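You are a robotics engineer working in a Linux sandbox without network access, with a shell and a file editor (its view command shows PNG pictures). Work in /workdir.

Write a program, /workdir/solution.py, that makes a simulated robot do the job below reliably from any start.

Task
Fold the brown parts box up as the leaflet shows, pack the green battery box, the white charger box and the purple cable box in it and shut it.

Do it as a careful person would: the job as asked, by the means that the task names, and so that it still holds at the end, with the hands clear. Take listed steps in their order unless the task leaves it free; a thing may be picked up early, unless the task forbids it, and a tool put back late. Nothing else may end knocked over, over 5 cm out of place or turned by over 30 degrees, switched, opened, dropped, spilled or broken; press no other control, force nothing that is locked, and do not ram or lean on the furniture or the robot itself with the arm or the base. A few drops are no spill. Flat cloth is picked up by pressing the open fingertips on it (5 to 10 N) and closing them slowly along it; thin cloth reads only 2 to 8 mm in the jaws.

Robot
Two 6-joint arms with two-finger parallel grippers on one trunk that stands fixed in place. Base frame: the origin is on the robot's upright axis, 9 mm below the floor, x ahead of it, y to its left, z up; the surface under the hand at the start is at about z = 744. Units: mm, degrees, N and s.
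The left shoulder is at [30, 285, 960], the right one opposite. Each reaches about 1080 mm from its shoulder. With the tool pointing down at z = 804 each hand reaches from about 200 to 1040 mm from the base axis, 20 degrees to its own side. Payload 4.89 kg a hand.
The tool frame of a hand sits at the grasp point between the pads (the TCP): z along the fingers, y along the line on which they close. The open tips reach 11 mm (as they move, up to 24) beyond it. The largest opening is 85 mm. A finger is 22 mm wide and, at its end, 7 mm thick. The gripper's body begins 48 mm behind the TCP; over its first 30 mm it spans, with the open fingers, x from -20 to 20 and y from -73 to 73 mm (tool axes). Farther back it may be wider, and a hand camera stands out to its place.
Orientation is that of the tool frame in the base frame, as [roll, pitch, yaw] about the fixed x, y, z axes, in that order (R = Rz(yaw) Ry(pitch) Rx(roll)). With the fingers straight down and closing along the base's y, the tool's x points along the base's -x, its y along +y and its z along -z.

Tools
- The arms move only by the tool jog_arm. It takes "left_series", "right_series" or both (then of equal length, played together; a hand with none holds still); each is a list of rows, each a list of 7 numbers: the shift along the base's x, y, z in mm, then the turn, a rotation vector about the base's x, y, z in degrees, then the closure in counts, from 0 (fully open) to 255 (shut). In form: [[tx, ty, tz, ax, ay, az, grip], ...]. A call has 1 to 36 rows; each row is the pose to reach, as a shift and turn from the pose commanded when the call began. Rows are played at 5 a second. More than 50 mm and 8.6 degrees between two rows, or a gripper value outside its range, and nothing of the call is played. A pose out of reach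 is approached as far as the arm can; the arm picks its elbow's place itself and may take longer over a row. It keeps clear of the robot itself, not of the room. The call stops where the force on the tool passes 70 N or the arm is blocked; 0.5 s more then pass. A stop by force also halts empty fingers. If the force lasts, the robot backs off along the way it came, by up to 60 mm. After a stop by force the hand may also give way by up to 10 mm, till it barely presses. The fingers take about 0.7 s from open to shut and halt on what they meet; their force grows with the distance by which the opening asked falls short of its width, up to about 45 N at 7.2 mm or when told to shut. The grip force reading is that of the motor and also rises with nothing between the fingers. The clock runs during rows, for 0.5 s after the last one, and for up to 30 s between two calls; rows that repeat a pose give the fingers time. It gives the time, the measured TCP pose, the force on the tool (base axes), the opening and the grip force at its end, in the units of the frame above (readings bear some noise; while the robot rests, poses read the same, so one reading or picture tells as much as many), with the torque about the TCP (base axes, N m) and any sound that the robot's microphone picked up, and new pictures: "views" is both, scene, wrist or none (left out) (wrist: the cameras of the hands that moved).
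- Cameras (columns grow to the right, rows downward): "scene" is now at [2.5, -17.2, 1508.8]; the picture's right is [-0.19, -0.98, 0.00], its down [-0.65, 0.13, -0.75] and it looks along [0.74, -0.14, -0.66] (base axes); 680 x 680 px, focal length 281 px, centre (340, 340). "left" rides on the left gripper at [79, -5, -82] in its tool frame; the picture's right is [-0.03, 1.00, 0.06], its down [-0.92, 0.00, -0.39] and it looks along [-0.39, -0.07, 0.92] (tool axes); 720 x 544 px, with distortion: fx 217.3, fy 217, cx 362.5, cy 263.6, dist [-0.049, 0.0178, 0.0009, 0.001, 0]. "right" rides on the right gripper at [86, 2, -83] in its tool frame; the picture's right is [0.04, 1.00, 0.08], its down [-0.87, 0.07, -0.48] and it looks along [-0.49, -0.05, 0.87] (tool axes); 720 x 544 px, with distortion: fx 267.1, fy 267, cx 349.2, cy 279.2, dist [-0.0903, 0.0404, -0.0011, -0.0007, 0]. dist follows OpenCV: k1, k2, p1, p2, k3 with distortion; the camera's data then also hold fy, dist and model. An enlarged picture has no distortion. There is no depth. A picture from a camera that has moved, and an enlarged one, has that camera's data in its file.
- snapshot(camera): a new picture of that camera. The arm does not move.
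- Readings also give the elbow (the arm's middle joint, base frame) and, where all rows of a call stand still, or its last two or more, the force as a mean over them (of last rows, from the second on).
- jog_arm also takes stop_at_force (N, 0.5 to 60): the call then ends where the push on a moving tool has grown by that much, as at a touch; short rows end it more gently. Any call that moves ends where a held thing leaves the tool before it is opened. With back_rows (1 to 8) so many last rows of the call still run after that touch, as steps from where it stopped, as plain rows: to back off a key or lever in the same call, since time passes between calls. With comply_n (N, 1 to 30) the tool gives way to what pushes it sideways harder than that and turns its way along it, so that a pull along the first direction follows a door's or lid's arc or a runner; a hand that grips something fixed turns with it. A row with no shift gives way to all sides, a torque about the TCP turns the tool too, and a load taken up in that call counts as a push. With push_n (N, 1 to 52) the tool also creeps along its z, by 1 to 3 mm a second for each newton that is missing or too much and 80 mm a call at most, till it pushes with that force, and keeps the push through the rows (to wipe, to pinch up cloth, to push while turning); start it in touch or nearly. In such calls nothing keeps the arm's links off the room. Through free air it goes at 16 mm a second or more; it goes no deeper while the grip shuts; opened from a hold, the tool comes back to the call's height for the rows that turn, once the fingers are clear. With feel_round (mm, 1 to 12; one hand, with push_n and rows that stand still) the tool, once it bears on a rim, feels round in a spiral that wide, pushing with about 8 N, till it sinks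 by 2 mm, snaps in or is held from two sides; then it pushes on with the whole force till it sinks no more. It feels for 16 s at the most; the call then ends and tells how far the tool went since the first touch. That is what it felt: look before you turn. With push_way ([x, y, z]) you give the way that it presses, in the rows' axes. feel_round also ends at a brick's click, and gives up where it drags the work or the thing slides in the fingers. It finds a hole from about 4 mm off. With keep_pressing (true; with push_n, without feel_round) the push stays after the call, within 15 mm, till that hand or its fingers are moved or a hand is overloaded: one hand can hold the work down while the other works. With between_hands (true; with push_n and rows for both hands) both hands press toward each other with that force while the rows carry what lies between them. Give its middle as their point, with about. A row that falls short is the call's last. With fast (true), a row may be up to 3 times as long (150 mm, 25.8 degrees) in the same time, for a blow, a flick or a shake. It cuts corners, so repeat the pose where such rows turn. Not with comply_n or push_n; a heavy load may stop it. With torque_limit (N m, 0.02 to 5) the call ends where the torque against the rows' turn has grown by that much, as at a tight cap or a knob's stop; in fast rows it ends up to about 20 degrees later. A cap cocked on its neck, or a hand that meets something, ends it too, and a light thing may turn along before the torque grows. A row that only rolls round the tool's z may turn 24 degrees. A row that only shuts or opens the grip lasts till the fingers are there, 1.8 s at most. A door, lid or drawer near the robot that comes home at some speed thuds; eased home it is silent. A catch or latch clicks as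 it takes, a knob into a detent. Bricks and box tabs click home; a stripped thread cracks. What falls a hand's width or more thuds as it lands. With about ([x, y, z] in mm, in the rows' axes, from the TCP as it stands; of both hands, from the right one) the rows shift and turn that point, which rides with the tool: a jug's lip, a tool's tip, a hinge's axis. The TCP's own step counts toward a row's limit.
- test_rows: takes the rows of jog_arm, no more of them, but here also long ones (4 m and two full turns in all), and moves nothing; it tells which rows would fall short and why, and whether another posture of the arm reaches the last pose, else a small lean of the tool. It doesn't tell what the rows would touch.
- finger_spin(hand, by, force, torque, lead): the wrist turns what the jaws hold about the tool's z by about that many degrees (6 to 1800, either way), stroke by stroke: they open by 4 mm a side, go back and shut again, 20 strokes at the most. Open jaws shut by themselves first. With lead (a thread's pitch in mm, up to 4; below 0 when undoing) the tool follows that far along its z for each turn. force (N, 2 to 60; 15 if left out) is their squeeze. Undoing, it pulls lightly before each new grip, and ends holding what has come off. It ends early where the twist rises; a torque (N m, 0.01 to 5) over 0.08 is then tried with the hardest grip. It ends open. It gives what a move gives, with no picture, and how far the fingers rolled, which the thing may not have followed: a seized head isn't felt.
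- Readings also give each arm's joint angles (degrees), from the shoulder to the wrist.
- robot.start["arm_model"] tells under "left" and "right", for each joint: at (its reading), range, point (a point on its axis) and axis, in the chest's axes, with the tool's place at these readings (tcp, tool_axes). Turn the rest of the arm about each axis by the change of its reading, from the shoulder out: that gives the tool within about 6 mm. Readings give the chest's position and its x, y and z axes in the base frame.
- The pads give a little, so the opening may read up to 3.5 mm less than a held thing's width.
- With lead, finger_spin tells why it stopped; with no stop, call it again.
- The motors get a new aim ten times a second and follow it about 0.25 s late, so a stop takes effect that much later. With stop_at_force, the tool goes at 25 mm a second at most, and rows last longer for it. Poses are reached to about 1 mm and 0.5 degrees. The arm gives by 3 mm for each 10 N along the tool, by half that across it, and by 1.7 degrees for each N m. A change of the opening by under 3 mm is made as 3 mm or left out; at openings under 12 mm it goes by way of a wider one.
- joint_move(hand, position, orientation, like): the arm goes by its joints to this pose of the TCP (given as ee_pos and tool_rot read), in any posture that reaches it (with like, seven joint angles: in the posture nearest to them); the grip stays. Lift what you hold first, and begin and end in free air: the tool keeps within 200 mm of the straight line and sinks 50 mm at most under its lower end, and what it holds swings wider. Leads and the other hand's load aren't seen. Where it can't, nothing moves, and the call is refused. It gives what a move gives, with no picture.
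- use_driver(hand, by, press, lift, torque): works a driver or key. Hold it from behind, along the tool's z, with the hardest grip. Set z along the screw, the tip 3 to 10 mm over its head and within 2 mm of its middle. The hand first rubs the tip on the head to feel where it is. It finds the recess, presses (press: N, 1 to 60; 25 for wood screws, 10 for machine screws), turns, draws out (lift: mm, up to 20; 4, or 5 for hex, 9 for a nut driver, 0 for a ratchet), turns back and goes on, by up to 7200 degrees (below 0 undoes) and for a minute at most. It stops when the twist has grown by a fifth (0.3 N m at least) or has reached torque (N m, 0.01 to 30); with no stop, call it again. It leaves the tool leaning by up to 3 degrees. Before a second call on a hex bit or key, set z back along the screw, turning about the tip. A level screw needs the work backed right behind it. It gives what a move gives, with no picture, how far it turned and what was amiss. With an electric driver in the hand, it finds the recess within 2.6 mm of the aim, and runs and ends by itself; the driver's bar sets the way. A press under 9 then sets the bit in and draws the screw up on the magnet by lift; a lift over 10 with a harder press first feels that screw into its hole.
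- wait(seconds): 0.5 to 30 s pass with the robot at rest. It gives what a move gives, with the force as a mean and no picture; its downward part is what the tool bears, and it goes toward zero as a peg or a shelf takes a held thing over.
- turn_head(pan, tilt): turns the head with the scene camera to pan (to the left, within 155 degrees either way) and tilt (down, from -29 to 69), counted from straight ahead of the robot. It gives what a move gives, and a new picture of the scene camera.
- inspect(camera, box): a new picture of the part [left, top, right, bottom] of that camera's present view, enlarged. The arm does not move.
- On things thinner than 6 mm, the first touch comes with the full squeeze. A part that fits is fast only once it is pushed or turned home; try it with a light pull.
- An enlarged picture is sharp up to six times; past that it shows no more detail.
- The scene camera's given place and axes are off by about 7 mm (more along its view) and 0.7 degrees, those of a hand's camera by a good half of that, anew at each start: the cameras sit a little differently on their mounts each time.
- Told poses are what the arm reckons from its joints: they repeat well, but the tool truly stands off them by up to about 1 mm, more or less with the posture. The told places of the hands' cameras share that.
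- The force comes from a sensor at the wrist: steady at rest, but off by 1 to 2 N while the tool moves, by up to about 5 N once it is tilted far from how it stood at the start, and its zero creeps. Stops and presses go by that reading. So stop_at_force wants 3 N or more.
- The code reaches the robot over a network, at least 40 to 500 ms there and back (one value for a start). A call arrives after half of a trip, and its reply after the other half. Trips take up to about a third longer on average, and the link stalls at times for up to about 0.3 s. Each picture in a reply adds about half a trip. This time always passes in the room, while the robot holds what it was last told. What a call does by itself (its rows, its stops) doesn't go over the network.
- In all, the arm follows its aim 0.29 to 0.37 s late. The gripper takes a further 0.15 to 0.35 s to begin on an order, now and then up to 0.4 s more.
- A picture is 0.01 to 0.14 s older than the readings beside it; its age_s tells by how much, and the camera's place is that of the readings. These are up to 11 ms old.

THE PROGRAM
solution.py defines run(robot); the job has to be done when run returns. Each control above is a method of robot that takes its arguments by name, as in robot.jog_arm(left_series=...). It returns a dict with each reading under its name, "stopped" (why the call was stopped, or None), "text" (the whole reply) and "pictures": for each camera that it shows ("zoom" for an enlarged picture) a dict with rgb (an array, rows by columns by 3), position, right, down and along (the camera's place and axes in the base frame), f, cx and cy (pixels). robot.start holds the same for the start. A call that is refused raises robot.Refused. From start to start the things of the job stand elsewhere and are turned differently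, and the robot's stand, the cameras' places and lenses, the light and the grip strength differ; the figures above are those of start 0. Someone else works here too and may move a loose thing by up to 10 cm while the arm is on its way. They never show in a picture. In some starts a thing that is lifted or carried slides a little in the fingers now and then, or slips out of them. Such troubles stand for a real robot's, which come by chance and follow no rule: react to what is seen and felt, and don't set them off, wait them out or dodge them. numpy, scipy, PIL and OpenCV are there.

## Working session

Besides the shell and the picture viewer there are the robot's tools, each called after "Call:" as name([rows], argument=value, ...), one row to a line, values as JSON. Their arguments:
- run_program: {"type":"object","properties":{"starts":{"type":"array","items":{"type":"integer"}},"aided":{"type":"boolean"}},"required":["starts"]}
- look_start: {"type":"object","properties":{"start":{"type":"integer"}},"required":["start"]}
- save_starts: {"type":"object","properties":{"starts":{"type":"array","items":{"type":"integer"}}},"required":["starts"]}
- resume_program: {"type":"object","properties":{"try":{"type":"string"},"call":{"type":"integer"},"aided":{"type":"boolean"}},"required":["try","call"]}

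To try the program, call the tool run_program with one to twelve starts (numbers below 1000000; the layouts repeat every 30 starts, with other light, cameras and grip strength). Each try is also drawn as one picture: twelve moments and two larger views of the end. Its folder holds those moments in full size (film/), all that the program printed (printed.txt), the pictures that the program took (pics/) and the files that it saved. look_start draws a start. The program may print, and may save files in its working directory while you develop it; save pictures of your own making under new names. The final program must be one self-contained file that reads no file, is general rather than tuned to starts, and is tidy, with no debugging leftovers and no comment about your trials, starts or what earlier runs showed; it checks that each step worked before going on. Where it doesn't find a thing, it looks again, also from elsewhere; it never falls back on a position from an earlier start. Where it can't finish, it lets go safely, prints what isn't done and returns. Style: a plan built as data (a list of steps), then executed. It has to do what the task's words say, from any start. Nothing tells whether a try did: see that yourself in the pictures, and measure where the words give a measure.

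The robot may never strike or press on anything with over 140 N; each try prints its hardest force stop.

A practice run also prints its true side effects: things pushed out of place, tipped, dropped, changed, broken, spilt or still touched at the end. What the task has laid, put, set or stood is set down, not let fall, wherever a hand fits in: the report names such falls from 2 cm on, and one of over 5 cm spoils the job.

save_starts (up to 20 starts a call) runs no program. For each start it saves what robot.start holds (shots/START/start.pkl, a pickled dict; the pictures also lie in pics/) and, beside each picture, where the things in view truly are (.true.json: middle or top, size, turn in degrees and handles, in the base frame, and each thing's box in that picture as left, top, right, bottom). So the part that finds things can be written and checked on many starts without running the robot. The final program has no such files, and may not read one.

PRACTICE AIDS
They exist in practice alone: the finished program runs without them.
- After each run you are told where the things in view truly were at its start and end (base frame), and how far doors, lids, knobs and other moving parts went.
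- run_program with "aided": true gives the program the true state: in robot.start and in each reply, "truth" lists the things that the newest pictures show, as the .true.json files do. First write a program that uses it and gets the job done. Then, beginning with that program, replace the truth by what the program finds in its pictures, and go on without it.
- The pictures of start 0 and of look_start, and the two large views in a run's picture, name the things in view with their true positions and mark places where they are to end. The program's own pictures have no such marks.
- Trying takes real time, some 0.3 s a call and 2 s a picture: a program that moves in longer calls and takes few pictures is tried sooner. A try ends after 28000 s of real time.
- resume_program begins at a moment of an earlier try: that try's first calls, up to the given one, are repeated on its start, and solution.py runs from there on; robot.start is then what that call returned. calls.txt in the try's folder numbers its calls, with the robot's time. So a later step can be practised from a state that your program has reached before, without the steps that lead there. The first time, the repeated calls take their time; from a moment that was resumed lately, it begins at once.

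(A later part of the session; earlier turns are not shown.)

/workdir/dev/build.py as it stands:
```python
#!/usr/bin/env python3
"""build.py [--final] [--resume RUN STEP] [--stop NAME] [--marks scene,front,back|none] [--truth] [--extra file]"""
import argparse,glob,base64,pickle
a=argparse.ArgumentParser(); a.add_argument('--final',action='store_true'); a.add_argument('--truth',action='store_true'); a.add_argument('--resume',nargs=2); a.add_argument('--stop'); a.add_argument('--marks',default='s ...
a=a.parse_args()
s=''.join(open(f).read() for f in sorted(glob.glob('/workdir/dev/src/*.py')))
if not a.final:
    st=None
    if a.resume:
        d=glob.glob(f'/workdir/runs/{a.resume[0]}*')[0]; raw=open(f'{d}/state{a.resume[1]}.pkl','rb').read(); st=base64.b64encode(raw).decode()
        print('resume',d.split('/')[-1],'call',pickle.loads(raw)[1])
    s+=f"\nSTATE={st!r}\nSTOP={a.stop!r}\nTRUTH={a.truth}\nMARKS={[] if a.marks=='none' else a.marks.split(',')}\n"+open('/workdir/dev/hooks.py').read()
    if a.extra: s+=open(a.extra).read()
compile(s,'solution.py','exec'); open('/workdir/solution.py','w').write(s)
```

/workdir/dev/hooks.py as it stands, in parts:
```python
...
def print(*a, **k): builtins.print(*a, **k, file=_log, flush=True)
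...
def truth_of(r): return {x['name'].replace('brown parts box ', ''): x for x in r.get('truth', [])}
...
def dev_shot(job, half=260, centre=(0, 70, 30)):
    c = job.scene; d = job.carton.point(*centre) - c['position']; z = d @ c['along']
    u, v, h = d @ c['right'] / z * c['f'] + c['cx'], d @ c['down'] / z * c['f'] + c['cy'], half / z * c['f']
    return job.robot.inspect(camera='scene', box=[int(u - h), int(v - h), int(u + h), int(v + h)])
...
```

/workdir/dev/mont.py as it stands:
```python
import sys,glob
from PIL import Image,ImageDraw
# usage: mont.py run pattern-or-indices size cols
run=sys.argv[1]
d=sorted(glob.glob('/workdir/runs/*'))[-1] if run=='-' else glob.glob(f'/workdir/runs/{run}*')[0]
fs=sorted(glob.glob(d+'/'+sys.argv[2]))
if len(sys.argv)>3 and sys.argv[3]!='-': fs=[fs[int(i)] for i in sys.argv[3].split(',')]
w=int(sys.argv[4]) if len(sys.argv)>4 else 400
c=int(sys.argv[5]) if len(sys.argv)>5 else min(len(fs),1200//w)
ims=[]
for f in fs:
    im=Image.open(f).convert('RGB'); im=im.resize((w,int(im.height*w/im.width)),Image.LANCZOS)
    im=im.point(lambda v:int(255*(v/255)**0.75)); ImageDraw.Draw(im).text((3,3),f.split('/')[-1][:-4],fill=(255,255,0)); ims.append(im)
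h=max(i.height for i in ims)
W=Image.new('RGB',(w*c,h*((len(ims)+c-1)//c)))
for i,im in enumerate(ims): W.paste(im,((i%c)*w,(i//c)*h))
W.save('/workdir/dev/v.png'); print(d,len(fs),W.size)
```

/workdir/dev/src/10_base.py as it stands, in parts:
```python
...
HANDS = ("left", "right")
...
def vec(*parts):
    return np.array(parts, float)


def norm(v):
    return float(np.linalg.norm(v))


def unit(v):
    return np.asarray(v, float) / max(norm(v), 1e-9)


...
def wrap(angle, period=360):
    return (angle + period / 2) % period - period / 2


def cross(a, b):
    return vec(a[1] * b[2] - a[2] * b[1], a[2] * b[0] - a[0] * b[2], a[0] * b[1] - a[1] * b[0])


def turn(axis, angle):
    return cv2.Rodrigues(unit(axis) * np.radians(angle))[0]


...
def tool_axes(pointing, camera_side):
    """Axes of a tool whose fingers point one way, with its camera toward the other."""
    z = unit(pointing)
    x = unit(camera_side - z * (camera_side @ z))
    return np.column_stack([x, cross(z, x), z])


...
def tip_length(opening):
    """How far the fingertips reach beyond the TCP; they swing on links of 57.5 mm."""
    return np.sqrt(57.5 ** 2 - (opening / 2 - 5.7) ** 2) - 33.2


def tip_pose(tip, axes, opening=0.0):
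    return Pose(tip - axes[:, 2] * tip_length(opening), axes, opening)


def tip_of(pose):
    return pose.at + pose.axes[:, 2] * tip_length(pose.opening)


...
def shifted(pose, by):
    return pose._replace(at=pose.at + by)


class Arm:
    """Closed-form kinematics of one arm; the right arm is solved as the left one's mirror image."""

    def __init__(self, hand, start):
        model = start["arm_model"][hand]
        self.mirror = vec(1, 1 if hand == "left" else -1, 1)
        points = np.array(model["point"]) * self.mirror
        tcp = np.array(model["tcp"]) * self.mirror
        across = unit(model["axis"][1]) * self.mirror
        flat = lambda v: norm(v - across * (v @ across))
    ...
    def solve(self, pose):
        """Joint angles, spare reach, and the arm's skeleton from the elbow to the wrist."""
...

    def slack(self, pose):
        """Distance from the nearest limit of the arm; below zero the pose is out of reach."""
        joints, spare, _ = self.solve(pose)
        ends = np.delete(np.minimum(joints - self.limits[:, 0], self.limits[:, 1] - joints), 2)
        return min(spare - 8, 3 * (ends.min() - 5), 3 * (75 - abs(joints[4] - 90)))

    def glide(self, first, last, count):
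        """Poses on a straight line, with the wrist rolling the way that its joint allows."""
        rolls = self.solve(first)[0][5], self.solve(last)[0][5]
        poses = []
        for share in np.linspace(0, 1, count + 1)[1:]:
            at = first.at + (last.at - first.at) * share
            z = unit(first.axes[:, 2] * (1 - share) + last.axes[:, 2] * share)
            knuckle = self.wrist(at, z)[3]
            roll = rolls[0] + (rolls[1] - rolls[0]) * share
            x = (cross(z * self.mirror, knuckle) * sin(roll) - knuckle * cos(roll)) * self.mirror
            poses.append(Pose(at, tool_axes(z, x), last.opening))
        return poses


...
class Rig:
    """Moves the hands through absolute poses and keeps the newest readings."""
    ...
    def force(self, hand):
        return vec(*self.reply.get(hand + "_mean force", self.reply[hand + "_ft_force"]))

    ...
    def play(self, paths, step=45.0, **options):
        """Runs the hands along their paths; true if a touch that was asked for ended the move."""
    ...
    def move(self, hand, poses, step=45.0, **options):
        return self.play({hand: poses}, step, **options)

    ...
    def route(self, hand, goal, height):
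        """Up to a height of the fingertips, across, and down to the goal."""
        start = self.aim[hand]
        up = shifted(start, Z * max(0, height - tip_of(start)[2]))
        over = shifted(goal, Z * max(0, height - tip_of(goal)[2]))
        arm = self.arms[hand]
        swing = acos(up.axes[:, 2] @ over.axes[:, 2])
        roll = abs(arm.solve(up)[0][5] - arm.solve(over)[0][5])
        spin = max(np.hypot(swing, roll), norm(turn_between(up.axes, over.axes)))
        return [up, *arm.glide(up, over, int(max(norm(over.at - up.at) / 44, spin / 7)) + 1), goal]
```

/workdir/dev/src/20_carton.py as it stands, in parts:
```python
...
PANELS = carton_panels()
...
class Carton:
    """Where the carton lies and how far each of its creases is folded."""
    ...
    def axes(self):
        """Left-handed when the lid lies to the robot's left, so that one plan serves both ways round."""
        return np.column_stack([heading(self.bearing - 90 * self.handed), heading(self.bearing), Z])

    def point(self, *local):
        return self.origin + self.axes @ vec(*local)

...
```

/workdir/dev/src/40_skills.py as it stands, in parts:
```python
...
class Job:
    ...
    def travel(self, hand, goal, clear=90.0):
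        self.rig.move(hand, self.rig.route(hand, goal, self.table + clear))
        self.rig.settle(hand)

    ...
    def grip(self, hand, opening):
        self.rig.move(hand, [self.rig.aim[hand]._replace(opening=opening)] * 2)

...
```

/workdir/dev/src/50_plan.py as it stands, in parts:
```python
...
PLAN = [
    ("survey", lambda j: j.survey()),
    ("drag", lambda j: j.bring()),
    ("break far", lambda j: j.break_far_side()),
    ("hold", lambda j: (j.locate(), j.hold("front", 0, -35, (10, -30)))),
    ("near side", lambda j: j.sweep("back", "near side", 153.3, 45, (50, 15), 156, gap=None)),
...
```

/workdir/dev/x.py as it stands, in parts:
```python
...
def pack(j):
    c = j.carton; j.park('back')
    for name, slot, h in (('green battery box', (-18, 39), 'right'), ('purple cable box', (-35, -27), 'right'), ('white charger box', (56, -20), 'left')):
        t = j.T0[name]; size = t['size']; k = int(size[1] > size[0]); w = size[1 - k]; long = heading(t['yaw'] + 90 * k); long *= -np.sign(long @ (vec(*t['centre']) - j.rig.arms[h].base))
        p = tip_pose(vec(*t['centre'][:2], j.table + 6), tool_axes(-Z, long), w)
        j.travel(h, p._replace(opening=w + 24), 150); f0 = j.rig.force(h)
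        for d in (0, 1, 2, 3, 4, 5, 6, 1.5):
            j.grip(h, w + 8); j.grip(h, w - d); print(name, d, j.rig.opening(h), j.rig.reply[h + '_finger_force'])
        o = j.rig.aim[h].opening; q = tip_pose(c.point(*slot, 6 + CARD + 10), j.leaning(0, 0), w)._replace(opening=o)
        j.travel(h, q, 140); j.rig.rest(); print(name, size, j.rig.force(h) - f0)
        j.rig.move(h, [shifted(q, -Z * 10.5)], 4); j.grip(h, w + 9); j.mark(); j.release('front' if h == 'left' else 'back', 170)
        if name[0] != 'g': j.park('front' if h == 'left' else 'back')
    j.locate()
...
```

```bash
cd /workdir && python3 - <<'E'
s=open('dev/x.py').read()
s=s.replace("for d in (0, 1, 2, 3, 4, 5, 6, 1.5):\n            j.grip(h, w + 8); j.grip","for d in (4,):\n            j.grip").replace("j.travel(h, q, 140)","j.travel(h, q, 190)").replace("w + 24), 150)","w + 24), 190)")
open('dev/x.py','w').write(s)
s=open('dev/src/10_base.py').read()
s=s.replace('''        arm = self.arms[hand]
        swing =''','''        arm = self.arms[hand]
        up, over = arm.drawn_in(up), arm.drawn_in(over)
        swing =''').replace('''    def glide(self''','''    def drawn_in(self, pose):
        """The pose, moved toward the shoulder if it is beyond the stretched arm."""
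        while self.solve(pose)[1] < 9:
            pose = shifted(pose, 3 * unit((self.base - pose.at) * (1, 1, 0)))
        return pose

    def glide(self''')
open('dev/src/10_base.py','w').write(s)
E
python3 dev/build.py --truth --resume 023 18 --extra dev/x.py && python3 dev/dry.py | tail -2
```

```text
resume 023_start0 call 210
[19 pack] t54 B slack 3@-6,64,18,82,90,-2
[20 shut] t98 push/wall top 5@90; push/inner wall 6@90; push/lid 3@89; push/flap 1@0
```

Call:
resume_program(try="023_start0", call=210, aided=true)

```text
start 0: the program ran to its end; ended at 582 s after 58 calls; force stops 0; side effects: none; picture: runs/025_start0/film.png
truly, at the start (base frame, mm): brown parts box middle [780.0, -43.0, 745.0], turned -168.0 degrees; green battery box middle [773.0, -473.0, 753.0], turned 139.0 degrees; brown parts box inside top [780.0, -44.0, 746.0], turned -168.0 degrees; white charger box middle [879.0, 243.0, 756.0], turned -28.0 degrees; purple cable box middle [957.0, -370.0, 754.0], turned 86.0 degrees; brown parts box right front ear middle [634.0, 35.0, 745.0], turned to -0.0 degrees (shut 90.0, open 0.0); brown parts box inner wall middle [746.0, 116.0, 745.0], turned to -0.0 degrees (shut 90.0, open 0.0); brown parts box wall top middle [752.0, 89.0, 745.0], turned to -0.0 degrees (shut 90.0, open 0.0); brown parts box right lid wing middle [708.0, -274.0, 745.0], turned to 0.0 degrees (shut 90.0, open 0.0); brown parts box front wall middle [758.0, 61.0, 745.0], turned to -0.0 degrees (shut 90.0, open 0.0); brown parts box right side middle [655.0, -69.0, 745.0], turned to 0.0 degrees (shut 90.0, open 0.0); brown parts box lid flap middle [843.0, -342.0, 745.0], turned to 0.0 degrees (shut 90.0, open 0.0); brown parts box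 right back ear middle [677.0, -172.0, 745.0], turned to 0.0 degrees (shut 90.0, open 0.0); brown parts box lid middle [823.0, -246.0, 745.0], turned to 0.0 degrees (shut 90.0, open 0.0)
truly, at the end (base frame, mm): brown parts box middle [735.0, 58.0, 745.0], turned 179.0 degrees; green battery box middle [754.0, 19.0, 755.0], turned 89.0 degrees; brown parts box inside top [735.0, 57.0, 746.0], turned 179.0 degrees; brown parts box back wall middle [734.0, -22.0, 771.0], turned to 87.8 degrees (shut 90.0, open 0.0); brown parts box left back ear middle [808.0, -20.0, 771.0], turned to 89.6 degrees (shut 90.0, open 0.0); brown parts box right back ear middle [661.0, -18.0, 771.0], turned to 89.6 degrees (shut 90.0, open 0.0); brown parts box wall top middle [735.0, 136.0, 797.0], turned to 88.4 degrees (shut 90.0, open 0.0); brown parts box lid middle [735.0, 53.0, 795.0], turned to 93.6 degrees (shut 90.0, open 0.0); brown parts box inner wall middle [735.0, 133.0, 772.0], turned to 90.8 degrees (shut 90.0, open 0.0); brown parts box lid flap middle [735.0, 130.0, 771.0], turned to 86.3 degrees (shut 90.0, open 0.0); brown parts box front wall middle [735.0, 138.0, 771.0], turned to 89.5 degrees (shut 90.0, open 0.0); brown parts box left lid wing middle [831.0, 55.0, 775.0], turned to 93.8 degrees (shut 90.0, open 0.0); brown parts box right lid wing middle [637.0, 57.0, 775.0], turned to 89.2 degrees (shut 90.0, open 0.0); brown parts box left side middle [836.0, 58.0, 771.0], turned to 89.4 degrees (shut 90.0, open 0.0); brown parts box right side middle [634.0, 59.0, 771.0], turned to 89.4 degrees (shut 90.0, open 0.0); leaflet middle [1146.0, 12.0, 877.0], turned -101.0 degrees
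truly, parts that move: brown parts box right front ear turns from 90 (shut) to 0 (open) degrees: -0 at the start, -0 to 89.6 on the way, 89.6 at the end; brown parts box inner wall turns from 90 (shut) to 0 (open) degrees: -0 at the start, -0 to 90.8 on the way, 90.8 at the end; brown parts box wall top turns from 90 (shut) to 0 (open) degrees: -0 at the start, -0 to 88.4 on the way, 88.4 at the end; brown parts box right lid wing turns from 90 (shut) to 0 (open) degrees: 0 at the start, 0 to 89.2 on the way, 89.2 at the end; brown parts box front wall turns from 90 (shut) to 0 (open) degrees: -0 at the start, -0 to 89.5 on the way, 89.5 at the end; brown parts box right side turns from 90 (shut) to 0 (open) degrees: 0 at the start, 0 to 89.4 on the way, 89.4 at the end; brown parts box lid flap turns from 90 (shut) to 0 (open) degrees: 0 at the start, 0 to 102.7 on the way, 86.3 at the end; brown parts box right back ear turns from 90 (shut) to 0 (open) degrees: 0 at the start, 0 to 91.9 on the way, 89.6 at the end
```

```bash
/workdir/dev/log
```

```text
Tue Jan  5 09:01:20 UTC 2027
runs/025_start0
green battery box 4 53.9 17.7
green battery box [54.0, 113.0, 18.0] [ 0.9 -0.2 -0.6]
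  mark 218 t453 off 0,0,0,0,0 Ff -1,0,0 Fb 0,-1,0 w0.0 bw=31 fw=90 iw=91 fbe=92 fwg=94 fs=89 lid=-1 nbe=92 nfe=90 ns=89 wt=88
purple cable box 4 34.6 16.4
purple cable box [35.0, 82.0, 19.0] [ 0.  -0.2 -0.8]
  mark 226 t473 off 0,0,0,0,0 Ff -1,0,0 Fb 0,0,0 w0.0 
white charger box 4 48.3 12.5
white charger box [49.0, 55.0, 23.0] [-0.4 -0.5  0. ]
  mark 235 t496 off 0,-2,0,-1,0 Ff 0,0,1 Fb 0,-1,0 w58.8 flap=52 nwg=89
[19 pack] 239 t502 off 0,0,0,0,0 Ff -1,0,0 Fb 0,-1,0 w0.0 
  mark 242 t510 off 1,1,0,0,0 Ff -2,-1,0 Fb 0,0,0 w70.0 
  mark 245 t523 off 1,1,0,0,0 Ff -2,0,0 Fb 0,0,2 w70.0 bw=90 lid=54
  mark 247 t525 off 1,1,0,0,0 Ff -2,1,0 Fb 0,0,2 w70.0 
  mark 250 t534 off 0,0,0,0,0 Ff 1,0,0 Fb 0,0,1 w47.9 lid=57
  mark 252 t538 off 1,0,0,0,0 Ff 0,1,0 Fb 0,0,1 w47.9 
  mark 254 t542 off 0,0,0,0,0 Ff 0,-4,3 Fb 0,4,1 w49.3 bw=87 lid=69 flap=99
  mark 256 t544 off 0,0,0,0,0 Ff -1,-3,2 Fb 0,3,1 w48.6 lid=76 flap=100
  mark 258 t547 off 0,0,0,0,0 Ff -1,-3,1 Fb 0,3,1 w48.3 bw=88 lid=80 flap=103
  mark 260 t551 off 1,-8,0,-1,0 Ff 0,-1,0 Fb 0,0,1 w47.9 fbe=89 lid=84 flap=93 nbe=89
  mark 262 t554 off 1,-8,0,-1,0 Ff 0,0,1 Fb 0,0,1 w47.9 lid=94 flap=86
  mark 264 t557 off 1,-8,0,-1,0 Ff 0,0,-1 Fb 0,0,1 w47.9 
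  mark 266 t560 off 1,-8,0,-1,0 Ff 0,0,-1 Fb 0,0,2 w47.9 
[20 shut] 268 t581 off 1,-8,0,-1,0 Ff 0,0,-1 Fb 0,0,2 w47.9 
```

```bash
cd /workdir
python3 dev/mont.py 025 'pics/*zoom.png' 2,6,8,10,12,13,14,16 400 4
```

```text
/workdir/runs/025_start0 8 (1600, 800)
```

View /workdir/dev/v.png

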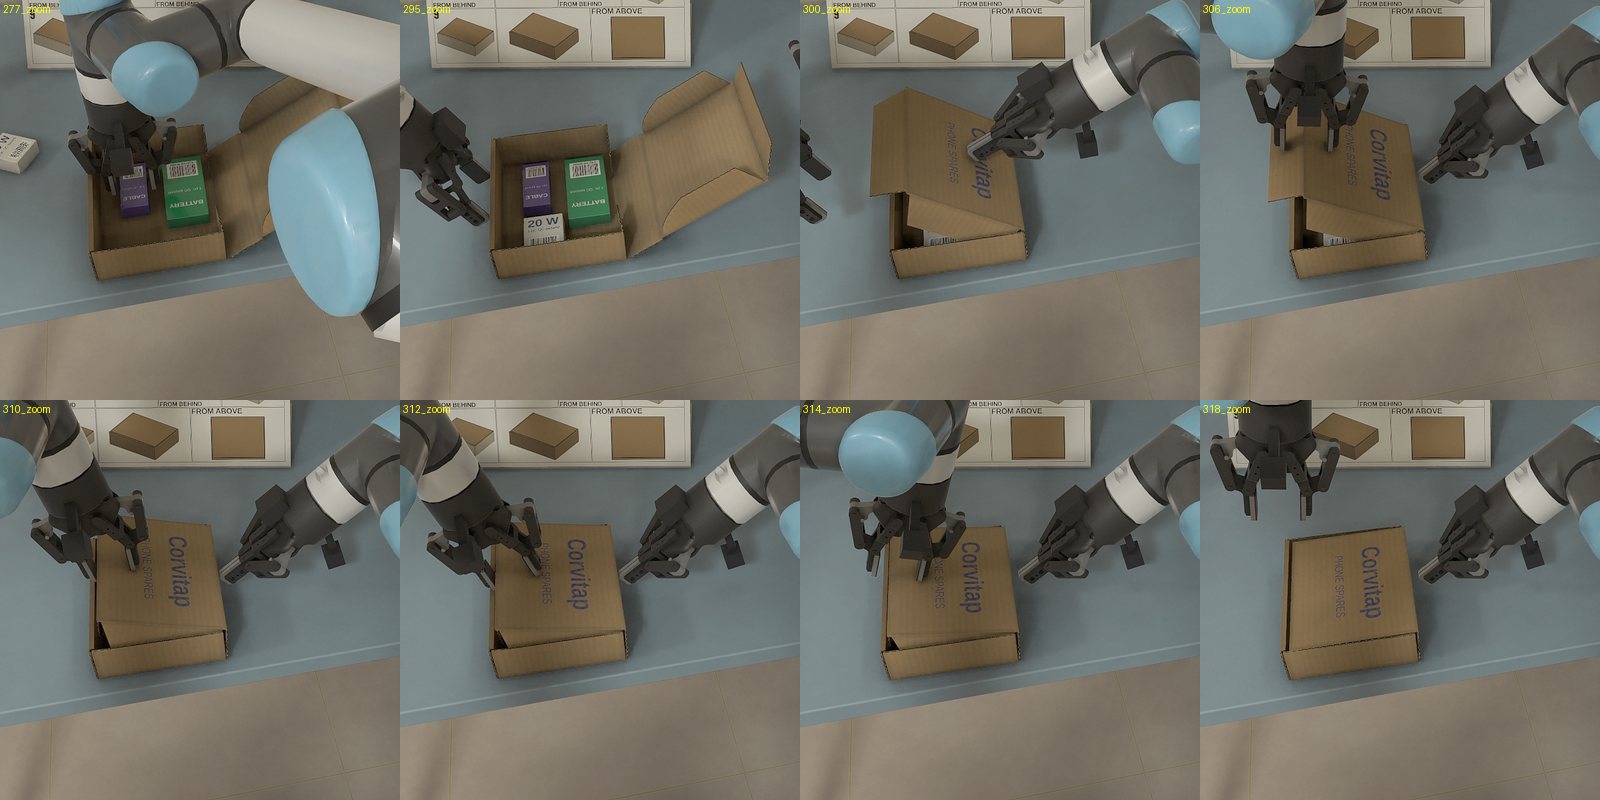

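```bash
cd /workdir && cat dev/top.py; python3 dev/top.py; python3 - <<'E'
import json,glob,collections
names=collections.Counter()
for s in range(30):
    seen={}
    for f in glob.glob(f'/workdir/shots/{s}/pics/*.true.json'):
        d=json.load(open(f)); d=d if isinstance(d,list) else d['things']
        for t in d:
            if 'box' not in t['name']: seen[t['name']]=t
    print(s,{k:([int(x) for x in v['centre']],[int(x) for x in v['size']] if s<2 else '') for k,v in seen.items()},end='; ')
E
```

```text
import pickle,json,numpy as np,cv2
tiles=[]
for s in range(30):
    st=pickle.load(open(f'shots/{s}/start.pkl','rb')); c=st['pictures']['scene']
    b=json.load(open(f'shots/{s}/pics/000_scene.true.json'))['things'][0]; z=b['foot_top_z'][0]
    k=6.0
    xs=np.arange(1400,200,-k); ys=np.arange(950,-950,-k)
    P=np.stack([*np.meshgrid(xs,ys,indexing='ij'),np.full((len(xs),len(ys)),z)],-1)-c['position']
    d=P@c['along']; u=P@c['right']/d*c['f']+c['cx']; v=P@c['down']/d*c['f']+c['cy']
    im=cv2.remap(c['rgb'],u.astype('f4'),v.astype('f4'),cv2.INTER_LINEAR); im=(255*(im/255)**0.7).astype('u1')
    for sy in (420,-420): cv2.circle(im,(int((950-sy)/k),int((1400-60)/k)),int(921/k),(255,255,0),1)
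    cv2.putText(im,str(s),(3,15),0,0.5,(255,0,0),2); tiles.append(im)
W=np.vstack([np.hstack(tiles[i:i+5]) for i in range(0,30,5)])
cv2.imwrite('dev/v.png',W[...,::-1])
0 {}; 1 {'alcohol spray bottle': ([802, -573, 840], [98, 56, 208])}; 2 {}; 3 {}; 4 {}; 5 {}; 6 {}; 7 {}; 8 {}; 9 {}; 10 {}; 11 {'alcohol spray bottle': ([782, 468, 837], '')}; 12 {}; 13 {}; 14 {'alcohol spray bottle': ([911, 506, 841], '')}; 15 {}; 16 {'alcohol spray bottle': ([718, -637, 839], '')}; 17 {}; 18 {}; 19 {}; 20 {}; 21 {'alcohol spray bottle': ([690, -696, 844], '')}; 22 {}; 23 {}; 24 {}; 25 {}; 26 {}; 27 {}; 28 {'alcohol spray bottle': ([954, 507, 834], '')}; 29 {}; 
```

View /workdir/dev/v.png

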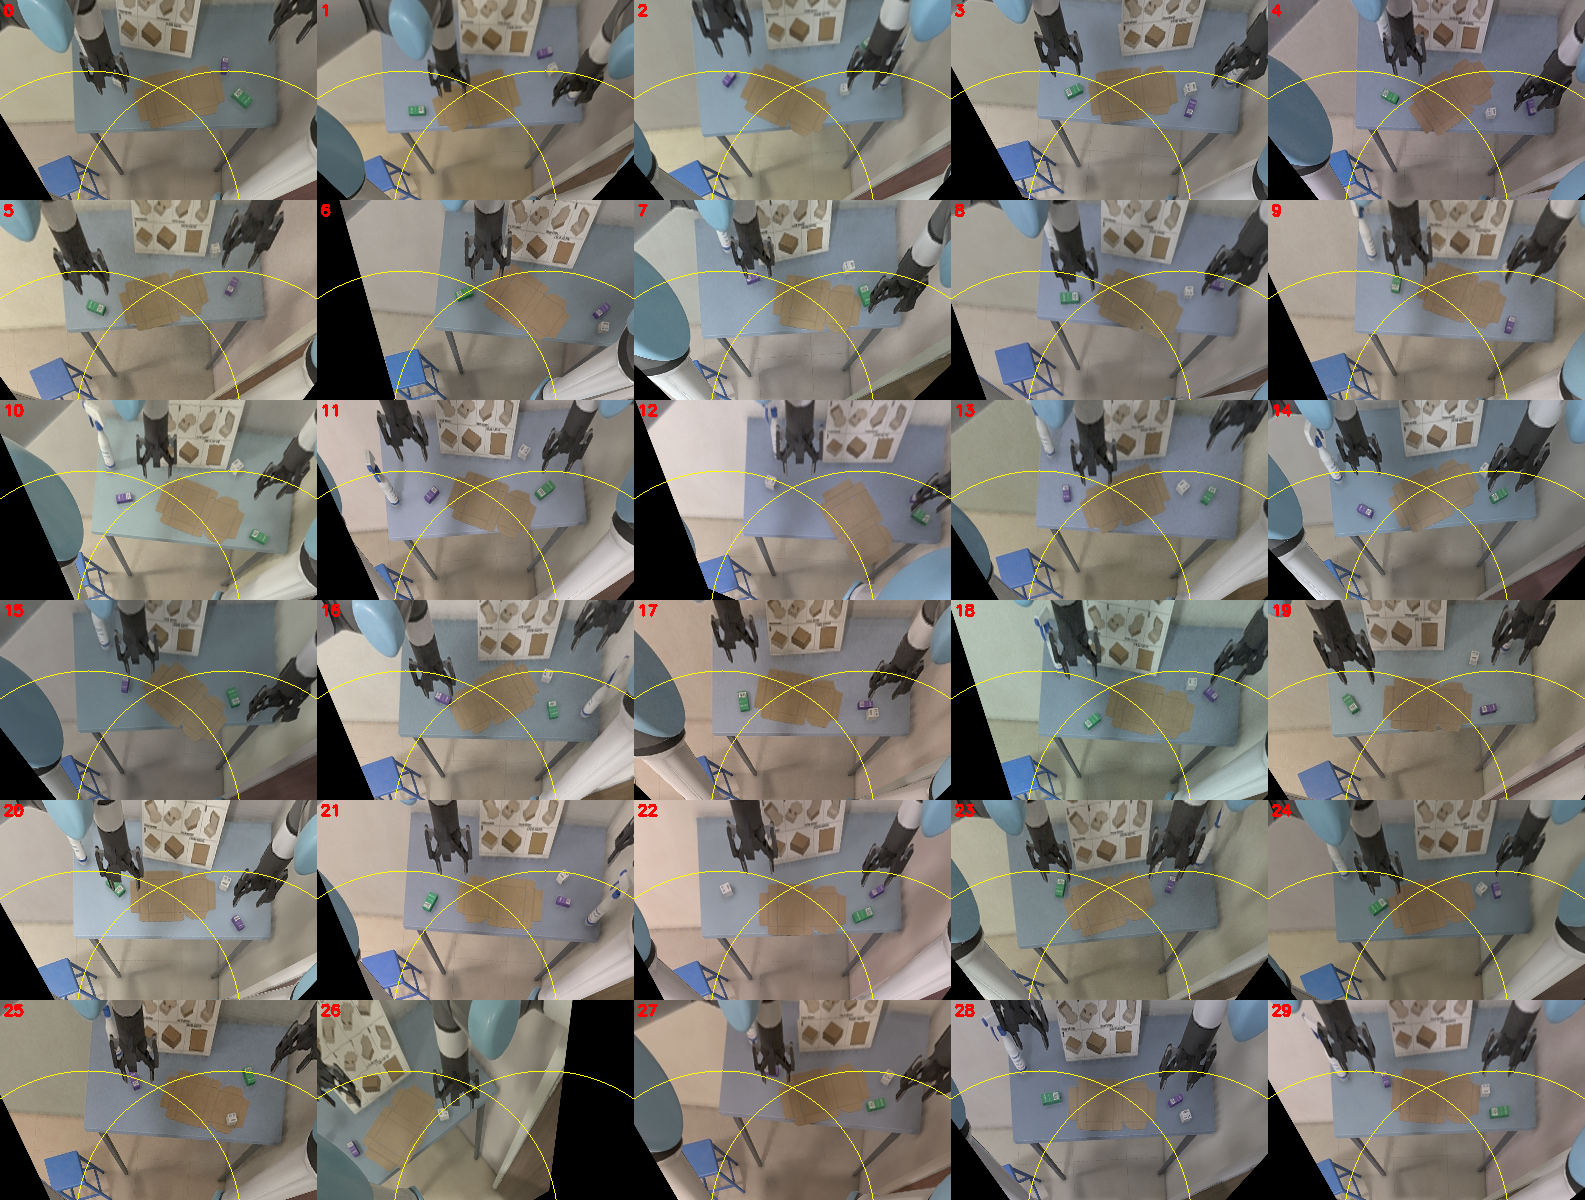

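```bash
cd /workdir && python3 - <<'E'
import pickle,json,glob,numpy as np,cv2
st=pickle.load(open('shots/3/start.pkl','rb'))
for k,c in st['pictures'].items(): print(k,{a:(b.shape if a=='rgb' else np.round(b,3).tolist() if not isinstance(b,str) else b) for a,b in c.items()})
print(open(sorted(glob.glob('runs/025*/pics/*zoom.json'))[0]).read()[:700]); print(sorted(glob.glob('runs/025*/pics/*'))[:4])
for s in range(30):
    st=pickle.load(open(f'shots/{s}/start.pkl','rb')); P=st['pictures']
    print(s,[(int(P[k]['f']),P[k].get('model','')[:4],round(P[k].get('dist',[0])[0],2)) for k in P],st['head pan, tilt'],[int(x) for x in st['left_ee_pos']],[int(x) for x in st['right_ee_pos']]) if s%3==2 or s==12 else 0
print({P[k].get('model') for s in range(30) for P in [pickle.load(open(f'shots/{s}/start.pkl','rb'))['pictures']] for k in P})
ims=[np.hstack([cv2.resize(pickle.load(open(f'shots/{s}/start.pkl','rb'))['pictures'][k]['rgb'],(400,302)) for s in pair for k in('left','right')]) for pair in ((0,10),(12,26))]
cv2.imwrite('dev/v.png',np.vstack(ims)[...,::-1])
E
```

```text
scene {'position': [5.7, -20.9, 1517.5], 'right': [-0.222, -0.975, 0.0], 'down': [-0.573, 0.131, -0.809], 'along': [0.789, -0.18, -0.588], 'f': 311.3, 'cx': 340.0, 'cy': 340.0, 'age_s': 0.123, 'rgb': (680, 680, 3)}
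right {'position': [470.2, -430.6, 1119.3], 'right': [-0.106, 0.994, 0.02], 'down': [0.92, 0.09, 0.382], 'along': [0.378, 0.059, -0.924], 'f': 263.3, 'cx': 354.1, 'cy': 258.8, 'fy': 262.9, 'dist': [-0.081, 0.038, -0.002, -0.0, 0.0], 'model': 'radial', 'age_s': 0.115, 'rgb': (544, 720, 3)}
left {'position': [557.6, 164.0, 1092.7], 'right': [0.082, 0.997, -0.009], 'down': [0.861, -0.066, 0.504], 'along': [0.502, -0.049, -0.864], 'f': 246.1, 'cx': 363.4, 'cy': 262.2, 'fy': 245.8, 'dist': [-0.066, 0.006, 0.001, 0.002, 0.0], 'model': 'radial', 'age_s': 0.126, 'rgb': (544, 720, 3)}
{"position": [2.5, -17.2, 1508.8], "right": [-0.1903, -0.9817, 0.0], "down": [-0.6499, 0.126, -0.7495], "along": [0.7358, -0.1426, -0.662], "f": 1344.5, "cx": 517.2, "cy": 249.0, "age_s": 0.104}
['runs/025_start0/pics/260_zoom.json', 'runs/025_start0/pics/260_zoom.png', 'runs/025_start0/pics/269_zoom.json', 'runs/025_start0/pics/269_zoom.png']
2 [(288, '', 0), (350, 'radi', np.float64(-0.04)), (239, 'radi', np.float64(-0.08))] [-1.3, 43.5] [606, 180, 1083] [546, -264, 1026]
5 [(285, '', 0), (227, 'radi', np.float64(-0.09)), (248, 'radi', np.float64(-0.11))] [-0.5, 51.4] [516, 217, 1038] [585, -290, 1067]
8 [(268, '', 0), (238, 'radi', np.float64(-0.11)), (215, 'radi', np.float64(-0.09))] [-15.9, 55.1] [550, 106, 1010] [485, -372, 1063]
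11 [(344, '', 0), (235, 'radi', np.float64(-0.1)), (236, 'radi', np.float64(-0.11))] [-9.8, 46.3] [684, 231, 1012] [664, -327, 993]
12 [(285, '', 0), (221, 'radi', np.float64(-0.04)), (219, 'radi', np.float64(-0.05))] [-22.5, 36.9] [559, -40, 1061] [421, -486, 1065]
14 [(297, '', 0), (238, 'radi', np.float64(-0.04)), (220, 'radi', np.float64(-0.06))] [-0.9, 33.1] [669, 237, 973] [493, -265, 1075]
17 [(253, '', 0), (212, 'radi', np.float64(-0.06)), (274, 'radi', np.float64(-0.11))] [-0.2, 37.8] [686, 194, 1013] [523, -348, 1021]
20 [(326, '', 0), (190, 'radi', np.float64(-0.05)), (252, 'radi', np.float64(-0.1))] [-7.3, 44.7] [548, 115, 1032] [502, -351, 1018]
23 [(310, '', 0), (226, 'radi', np.float64(-0.09)), (237, 'radi', np.float64(-0.04))] [-0.2, 44.6] [638, 226, 974] [532, -175, 1070]
26 [(322, '', 0), (225, 'radi', np.float64(-0.05)), (230, 'radi', np.float64(-0.11))] [30.1, 44.3] [458, 481, 1059] [466, 84, 1040]
29 [(323, '', 0), (243, 'radi', np.float64(-0.1)), (236, 'radi', np.float64(-0.05))] [-10.3, 37.4] [566, 231, 1051] [579, -259, 1030]
{None, 'radial'}
```

View /workdir/dev/v.png

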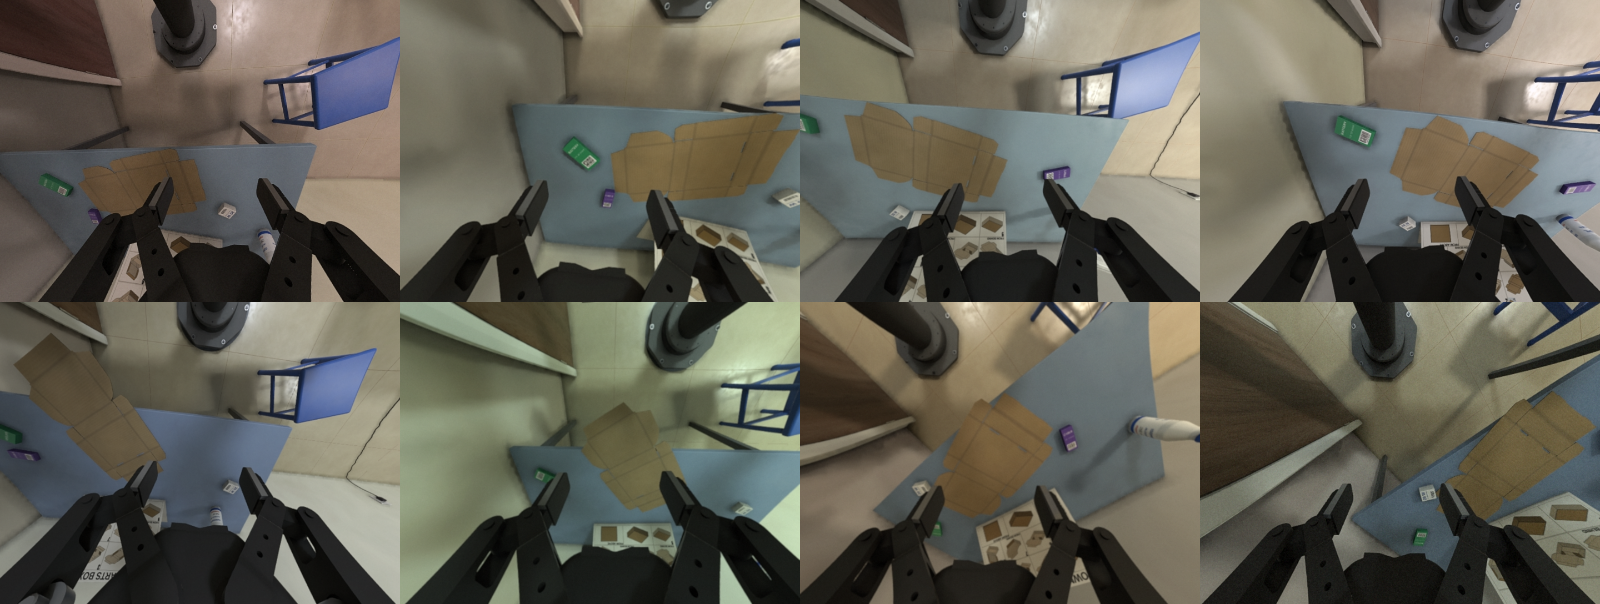

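```bash
cd /workdir && python3 - <<'E'
s=open('dev/src/10_base.py').read()
if 'def hand_balls' not in s:
    s=s.replace('''class Arm:
''','''def hand_balls(pose):
    """Balls (x, y, z, radius) that cover the gripper and its camera, the fingertips first."""
    half, tip = pose.opening / 2, tip_length(pose.opening)
    fingers = [(half + 4, tip - 9, 12), (half + 5, tip - 25, 12), (half + 7, tip - 41, 13),
               (0.8 * half + 18, tip - 59, 19), (0.45 * half + 36, -58, 22), (35, -76, 27)]
    balls = np.array([(0, s * y, z, r) for y, z, r in fingers for s in (1, -1)] + [
        (0, 0, -76, 28), (0, 0, -118, 42), (-40, 0, -101, 21), (0, 0, -160, 42), (0, 0, -200, 44),
        (82, 0, -97, 23)])
    return np.column_stack([balls[:, :3] @ pose.axes.T + pose.at, balls[:, 3]])


class Arm:
''')
    a=s.index('    def slack(self'); b=s.index('    def drawn_in')
    s=s[:a]+'''    def balls(self, pose):
        """Balls that cover the hand and the arm."""
        bend, end, root, centre = self.solve(pose)[2]
        inward = root - end
        links = [(centre, centre - 25 * pose.axes[:, 2], 46, 2), (centre + 0.2 * (centre - root), root, 46, 4),
                 (root, end - 0.15 * inward, 47, 4), (end, bend, 48, 8), (bend, bend + inward, 68, 3),
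                 (bend + inward, self.base + inward, 62, 7)]
        return np.vstack([hand_balls(pose)] + [np.linspace([*a, r], [*b, r], n) for a, b, r, n in links])

    def slack(self, pose):
        """Distance from the nearest limit of the arm or from the trunk; below zero the pose is out of reach."""
        joints, spare, skeleton = self.solve(pose)
        ends = np.delete(np.minimum(joints - self.limits[:, 0], self.limits[:, 1] - joints), 2)
        trunk = np.maximum(skeleton[1:, 0] - 240, skeleton[1:, 2] - 890).min()
        return min(spare - 8, 3 * (ends.min() - 5), 3 * (75 - abs(joints[4] - 90)), 6 * (156 - joints[2]), trunk)

'''+s[b:]
    open('dev/src/10_base.py','w').write(s)
E
cat > dev/src/30_cameras.py <<'E'


# ---------------------------------------------------------------- cameras

WARM, GREEN, LIGHT = range(3)


class View:
    """One picture, as tones, with its camera's place; the pixels that show the robot are marked."""

    def __init__(self, picture, camera, rig):
        self.camera = camera
        self.told_at = vec(*picture["position"])
        self.told_axes = np.column_stack([picture[key] for key in ("right", "down", "along")])
        self.focal = vec(picture["f"], picture.get("fy", picture["f"]))
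        self.centre = vec(picture["cx"], picture["cy"])
        self.lens = vec(*picture.get("dist", [0] * 5))
        self.mounted(np.zeros(6))
        red, green, blue = np.moveaxis(np.log(cv2.GaussianBlur(np.float32(picture["rgb"]), (0, 0), 0.9) + 4), 2, 0)
        self.tones = np.dstack([red - blue, green - (red + blue) / 2, (red + green + blue) / 3])
        rows, columns = red.shape
        rays = self.rays(np.dstack(np.meshgrid(np.arange(2, columns, 4), np.arange(2, rows, 4))))
        balls = np.vstack([rig.arms[hand].balls(rig.pose(hand)) for hand in HANDS]) - (*self.at, 0)
        touch = np.sum(balls[:, :3] ** 2, axis=1) - balls[:, 3] ** 2
        outside = touch > 25 ** 2
        clear = (rays @ balls[outside, :3].T < np.sqrt(touch[outside])).all(-1)
        self.clear = cv2.resize(np.float32(clear), (columns, rows))

    def mounted(self, error):
        """Allows for the shift and the turn by which the camera sits off its told place."""
        self.at = self.told_at + self.told_axes @ error[:3]
        self.axes = self.told_axes @ turn(error[3:], norm(error[3:]))

    def rays(self, pixels):
        flat = (np.reshape(pixels, (-1, 1, 2)) - self.centre) / self.focal
        flat = cv2.undistortPoints(flat, np.eye(3), self.lens).reshape(np.shape(pixels))
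        rays = flat @ self.axes[:, :2].T + self.axes[:, 2]
        return rays / np.linalg.norm(rays, axis=-1, keepdims=True)

    def pixels(self, points):
        seen = (points - self.at) @ self.axes
        x, y = np.moveaxis(seen[..., :2] / np.maximum(seen[..., 2:], 1), -1, 0)
        k1, k2, p1, p2, k3 = self.lens
        r2 = np.minimum(x * x + y * y, 4)
        bulge = 1 + r2 * (k1 + r2 * (k2 + r2 * k3)) + 2 * (p1 * np.clip(y, -2, 2) + p2 * np.clip(x, -2, 2))
        return np.stack([x * bulge + p2 * r2, y * bulge + p1 * r2], -1) * self.focal + self.centre

    def sample(self, pixels):
        """Tones at these pixels, and whether each lies in the picture and clear of the robot."""
        grid = np.float32(np.clip(pixels, -99, 9999)).reshape(len(pixels), -1, 2)
        tones, clear = (cv2.remap(image, grid, None, cv2.INTER_LINEAR) for image in (self.tones, self.clear))
        return tones.reshape(*pixels.shape[:-1], 3), clear.reshape(pixels.shape[:-1]) > 0.99

    def tones_at(self, points):
        return self.sample(self.pixels(points))


CELL = 4.0
MAP_CORNER = vec(100, -1200)
MAP_SHAPE = (330, 600)


def map_points(height):
    """Middles of the cells of a level map of the robot's surroundings."""
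    return np.dstack([np.moveaxis(np.indices(MAP_SHAPE), 0, 2) * CELL + MAP_CORNER, np.full(MAP_SHAPE, height)])


def covered(outlines, corner=MAP_CORNER, shape=MAP_SHAPE):
    """The cells under these outlines."""
    cells = np.zeros(shape, np.uint8)
    for outline in outlines:
        cv2.fillConvexPoly(cells, np.int32((outline[:, :2] - corner)[:, ::-1] / CELL * 16), 1, shift=4)
    return cells > 0


def distance_from(cells):
    return cv2.distanceTransform(np.uint8(~cells), cv2.DIST_L2, 5) * CELL


def spot_blank(views, height):
    """The flat blank, found as a shape that is warmer in colour than what lies round it."""
    total, count = np.zeros(MAP_SHAPE), np.zeros(MAP_SHAPE)
    for view in views:
        tones, clear = view.tones_at(map_points(height))
        if clear.sum() > 5000:
            cool, warm = np.percentile(tones[clear, WARM], (8, 98))
            total += clear * np.clip((tones[..., WARM] - cool) / (warm - cool), 0, 1) ** 2
            count += clear
    warmth = np.float32((total + 0.01) / (count + 0.04))
    found = []
    for bearing in range(0, 360, 3):
        blank = Carton((0, 0, height), bearing, 1)
        inside = covered(map(blank.outline, PANELS), -94 * CELL, (189, 189))
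        ring = ~inside & (distance_from(inside) < 28)
        rim = inside & (distance_from(~inside) < 28)
        pattern = 0.5 * (inside / inside.sum() + rim / rim.sum()) - ring / ring.sum()
        _, score, _, cell = cv2.minMaxLoc(cv2.filter2D(warmth, -1, np.float32(pattern)))
        found.append((score, bearing, cell))
    score, bearing, cell = max(found)
    return Carton((*(MAP_CORNER + vec(*cell[::-1]) * CELL), height), bearing, 1), score
E
cat > dev/lib.py <<'E'
import glob,pickle,json,time,sys
for f in sorted(glob.glob('/workdir/dev/src/*.py')): exec(compile(open(f).read(),f,'exec'),globals())
np.set_printoptions(precision=1,suppress=True,linewidth=200)
class FakeRobot:
    Refused=KeyError
    def __init__(s,start): s.start=start
def shot(s):
    st=pickle.load(open(f'/workdir/shots/{s}/start.pkl','rb')); T={}
    for f in glob.glob(f'/workdir/shots/{s}/pics/*.true.json'): T.update({t['name']:t for t in json.load(open(f))['things']})
    return Rig(FakeRobot(st)),st,T
def show(ims,cols,w=None):
    ims=[np.uint8(np.clip(i*255. if i.dtype!=np.uint8 else i,0,255)) for i in ims]; ims=[np.dstack([i]*3) if i.ndim==2 else i for i in ims]
    w=w or ims[0].shape[1]; h=int(ims[0].shape[0]*w/ims[0].shape[1]); ims=[cv2.resize(i,(w,h),interpolation=cv2.INTER_AREA) for i in ims]
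    ims+=[ims[0]*0]*(-len(ims)%cols); cv2.imwrite('/workdir/dev/v.png',np.vstack([np.hstack(ims[i:i+cols]) for i in range(0,len(ims),cols)])[...,::-1])
E
cat > /tmp/t.py <<'E'
exec(open('/workdir/dev/lib.py').read())
ims=[]
for s in range(30):
    rig,st,T=shot(s); t=time.time(); V=[View(p,k,rig) for k,p in st['pictures'].items()]
    c,sc=spot_blank(V,740); b=T['brown parts box']
    print(s,(c.origin[:2]-b['centre'][:2]).round(),round(wrap(c.bearing-b['yaw']-90)),round(sc,2),end=' | ')
    if s in(0,12): ims+=[np.uint8(st['pictures'][v.camera]['rgb']*.7+(1-v.clear[...,None])*(70,0,0)) for v in V if v.camera!='left']
print(time.time()-t); show(ims,4,380)
E
python3 /tmp/t.py
```

```text
0 [12. -1.] 0 0.61 | 1 [-3. -3.] 0 0.59 | 2 [8. 3.] 0 0.68 | 3 [ 6. -4.] -1 0.67 | 4 [-7.  4.] 1 0.68 | 5 [ 4. -1.] 0 0.6 | 6 [-3.  0.] 2 0.71 | 7 [10. -5.] 0 0.65 | 8 [-4.  3.] -2 0.61 | 9 [-10.  13.] 1 0.6 | 10 [4. 3.] 1 0.71 | 11 [-2.  0.] -1 0.58 | 12 [-4.  8.] 0 0.57 | 13 [-1. -5.] 0 0.57 | 14 [12.  5.] -1 0.64 | 15 [0. 0.] 1 0.66 | 16 [-1. -8.] 0 0.65 | 17 [-2. -1.] 2 0.69 | 18 [-7.  0.] 1 0.66 | 19 [10.  5.] -1 0.57 | 20 [-4.  2.] -2 0.69 | 21 [-4.  0.] -1 0.69 | 22 [5. 2.] 0 0.64 | 23 [ 4. -1.] -1 0.73 | 24 [8. 3.] 0 0.63 | 25 [-3.  0.] -1 0.65 | 26 [ 0. -6.] 0 0.7 | 27 [ 1. -6.] 1 0.66 | 28 [6. 3.] -2 0.68 | 29 [ 5. -1.] 1 0.61 | 0.9750685691833496
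```

View /workdir/dev/v.png

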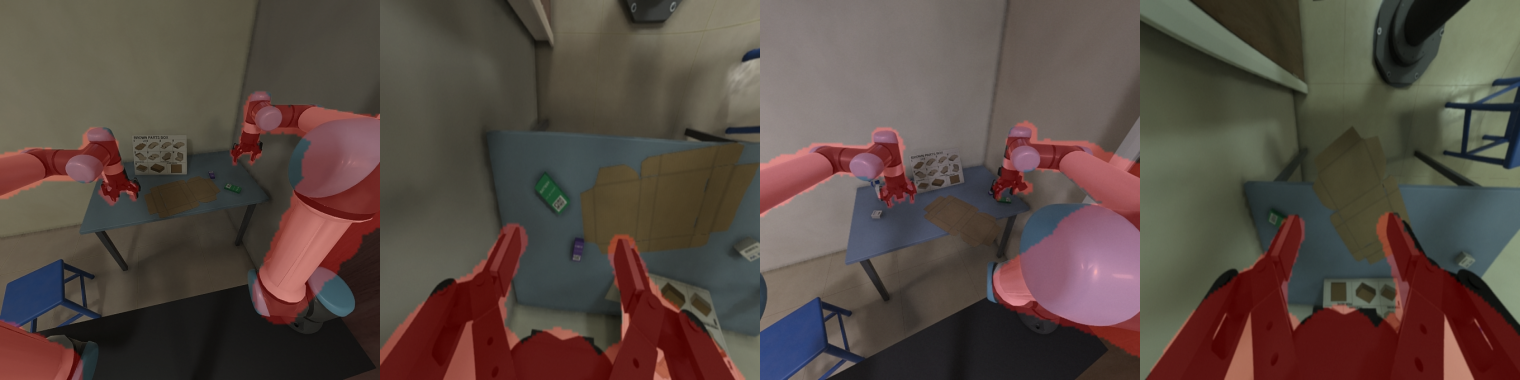

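```bash
cd /workdir && sed -i 's/(bend, bend + inward, 68, 3)/(bend, bend + 1.25 * inward, 70, 4)/' dev/src/10_base.py && sed -i 's/self.clear = cv2.resize(np.float32(clear), (columns, rows))/self.clear = cv2.resize(cv2.erode(np.float32(clear), None), (columns, rows))/' dev/src/30_cameras.py && cat > dev/collect.py <<'E'
def collect(j):
    rig = j.rig; D = []
    def keep(r, tag):
        for k, p in r['pictures'].items(): D.append((tag, 'scene' if k == 'zoom' else k, p, {a: b for a, b in rig.reply.items() if a not in ('pictures', 'truth')}, truth_of(r)))
    keep(j.robot.start, 'start')
    blank, _ = spot_blank([View(p, k, rig) for k, p in j.robot.start['pictures'].items()], 740)
    j.carton = blank; j.scene = j.robot.start['pictures']['scene']
    middle = blank.point(0, 70, 300); ahead = unit(middle * (1, 1, 0))
    for side in (-1, 1):
        rig.play({h: rig.route(h, rig.arms[h].drawn_in(tip_pose(middle + cross(Z, ahead) * 190 * s - ahead * 25 * side, tool_axes(-Z, ahead * side))), 0) for h, s in zip(HANDS, (1, -1))})
        for h in HANDS: keep(j.robot.snapshot(camera=h), 'look')
    keep(dev_shot(j, 330), 'zoom')
    T = {}
    for d in D: T.update(d[4])
    j.table = T['brown parts box']['foot_top_z'][0]
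    h = 'left' if blank.origin[1] > 0 else 'right'; o = HANDS[h == 'left']
    rig.move(o, [shifted(rig.aim[o], -ahead * 200)])
    p = tip_pose(vec(*blank.origin[:2], j.table + 14), tool_axes(-Z, ahead)); j.travel(h, p, 200); f0 = rig.force(h)
    t = rig.move(h, [shifted(p, -Z * 25)], 2, stop_at_force=4); print('touch', t, tip_of(rig.pose(h))[2] - j.table, rig.force(h) - f0, T['brown parts box']['centre'][2] - j.table)
    D.append(('touch', tip_of(rig.pose(h))[2]))
    rig.move(h, [shifted(p, Z * 280 - ahead * 200)])
    for name in ('green battery box', 'white charger box', 'purple cable box'):
        if name not in T: print('unseen', name); continue
        c = vec(*T[name]['centre']); h = 'left' if c[1] > blank.origin[1] else 'right'
        at = vec(min(c[0] + 40, 900), max(c[1], -450 if blank.origin[1] < 300 else 200), j.table + 230)
        was = rig.aim[h]; j.travel(h, rig.arms[h].drawn_in(tip_pose(at, tool_axes(-Z, -X), 85)), 230); keep(j.robot.snapshot(camera=h), name); j.travel(h, was, 230)
        pickle.dump(D, open('data.pkl', 'wb'))
PLAN[:] = [('collect', collect)]
E
python3 dev/build.py --marks none --extra dev/collect.py
```

```text
(no output)
```

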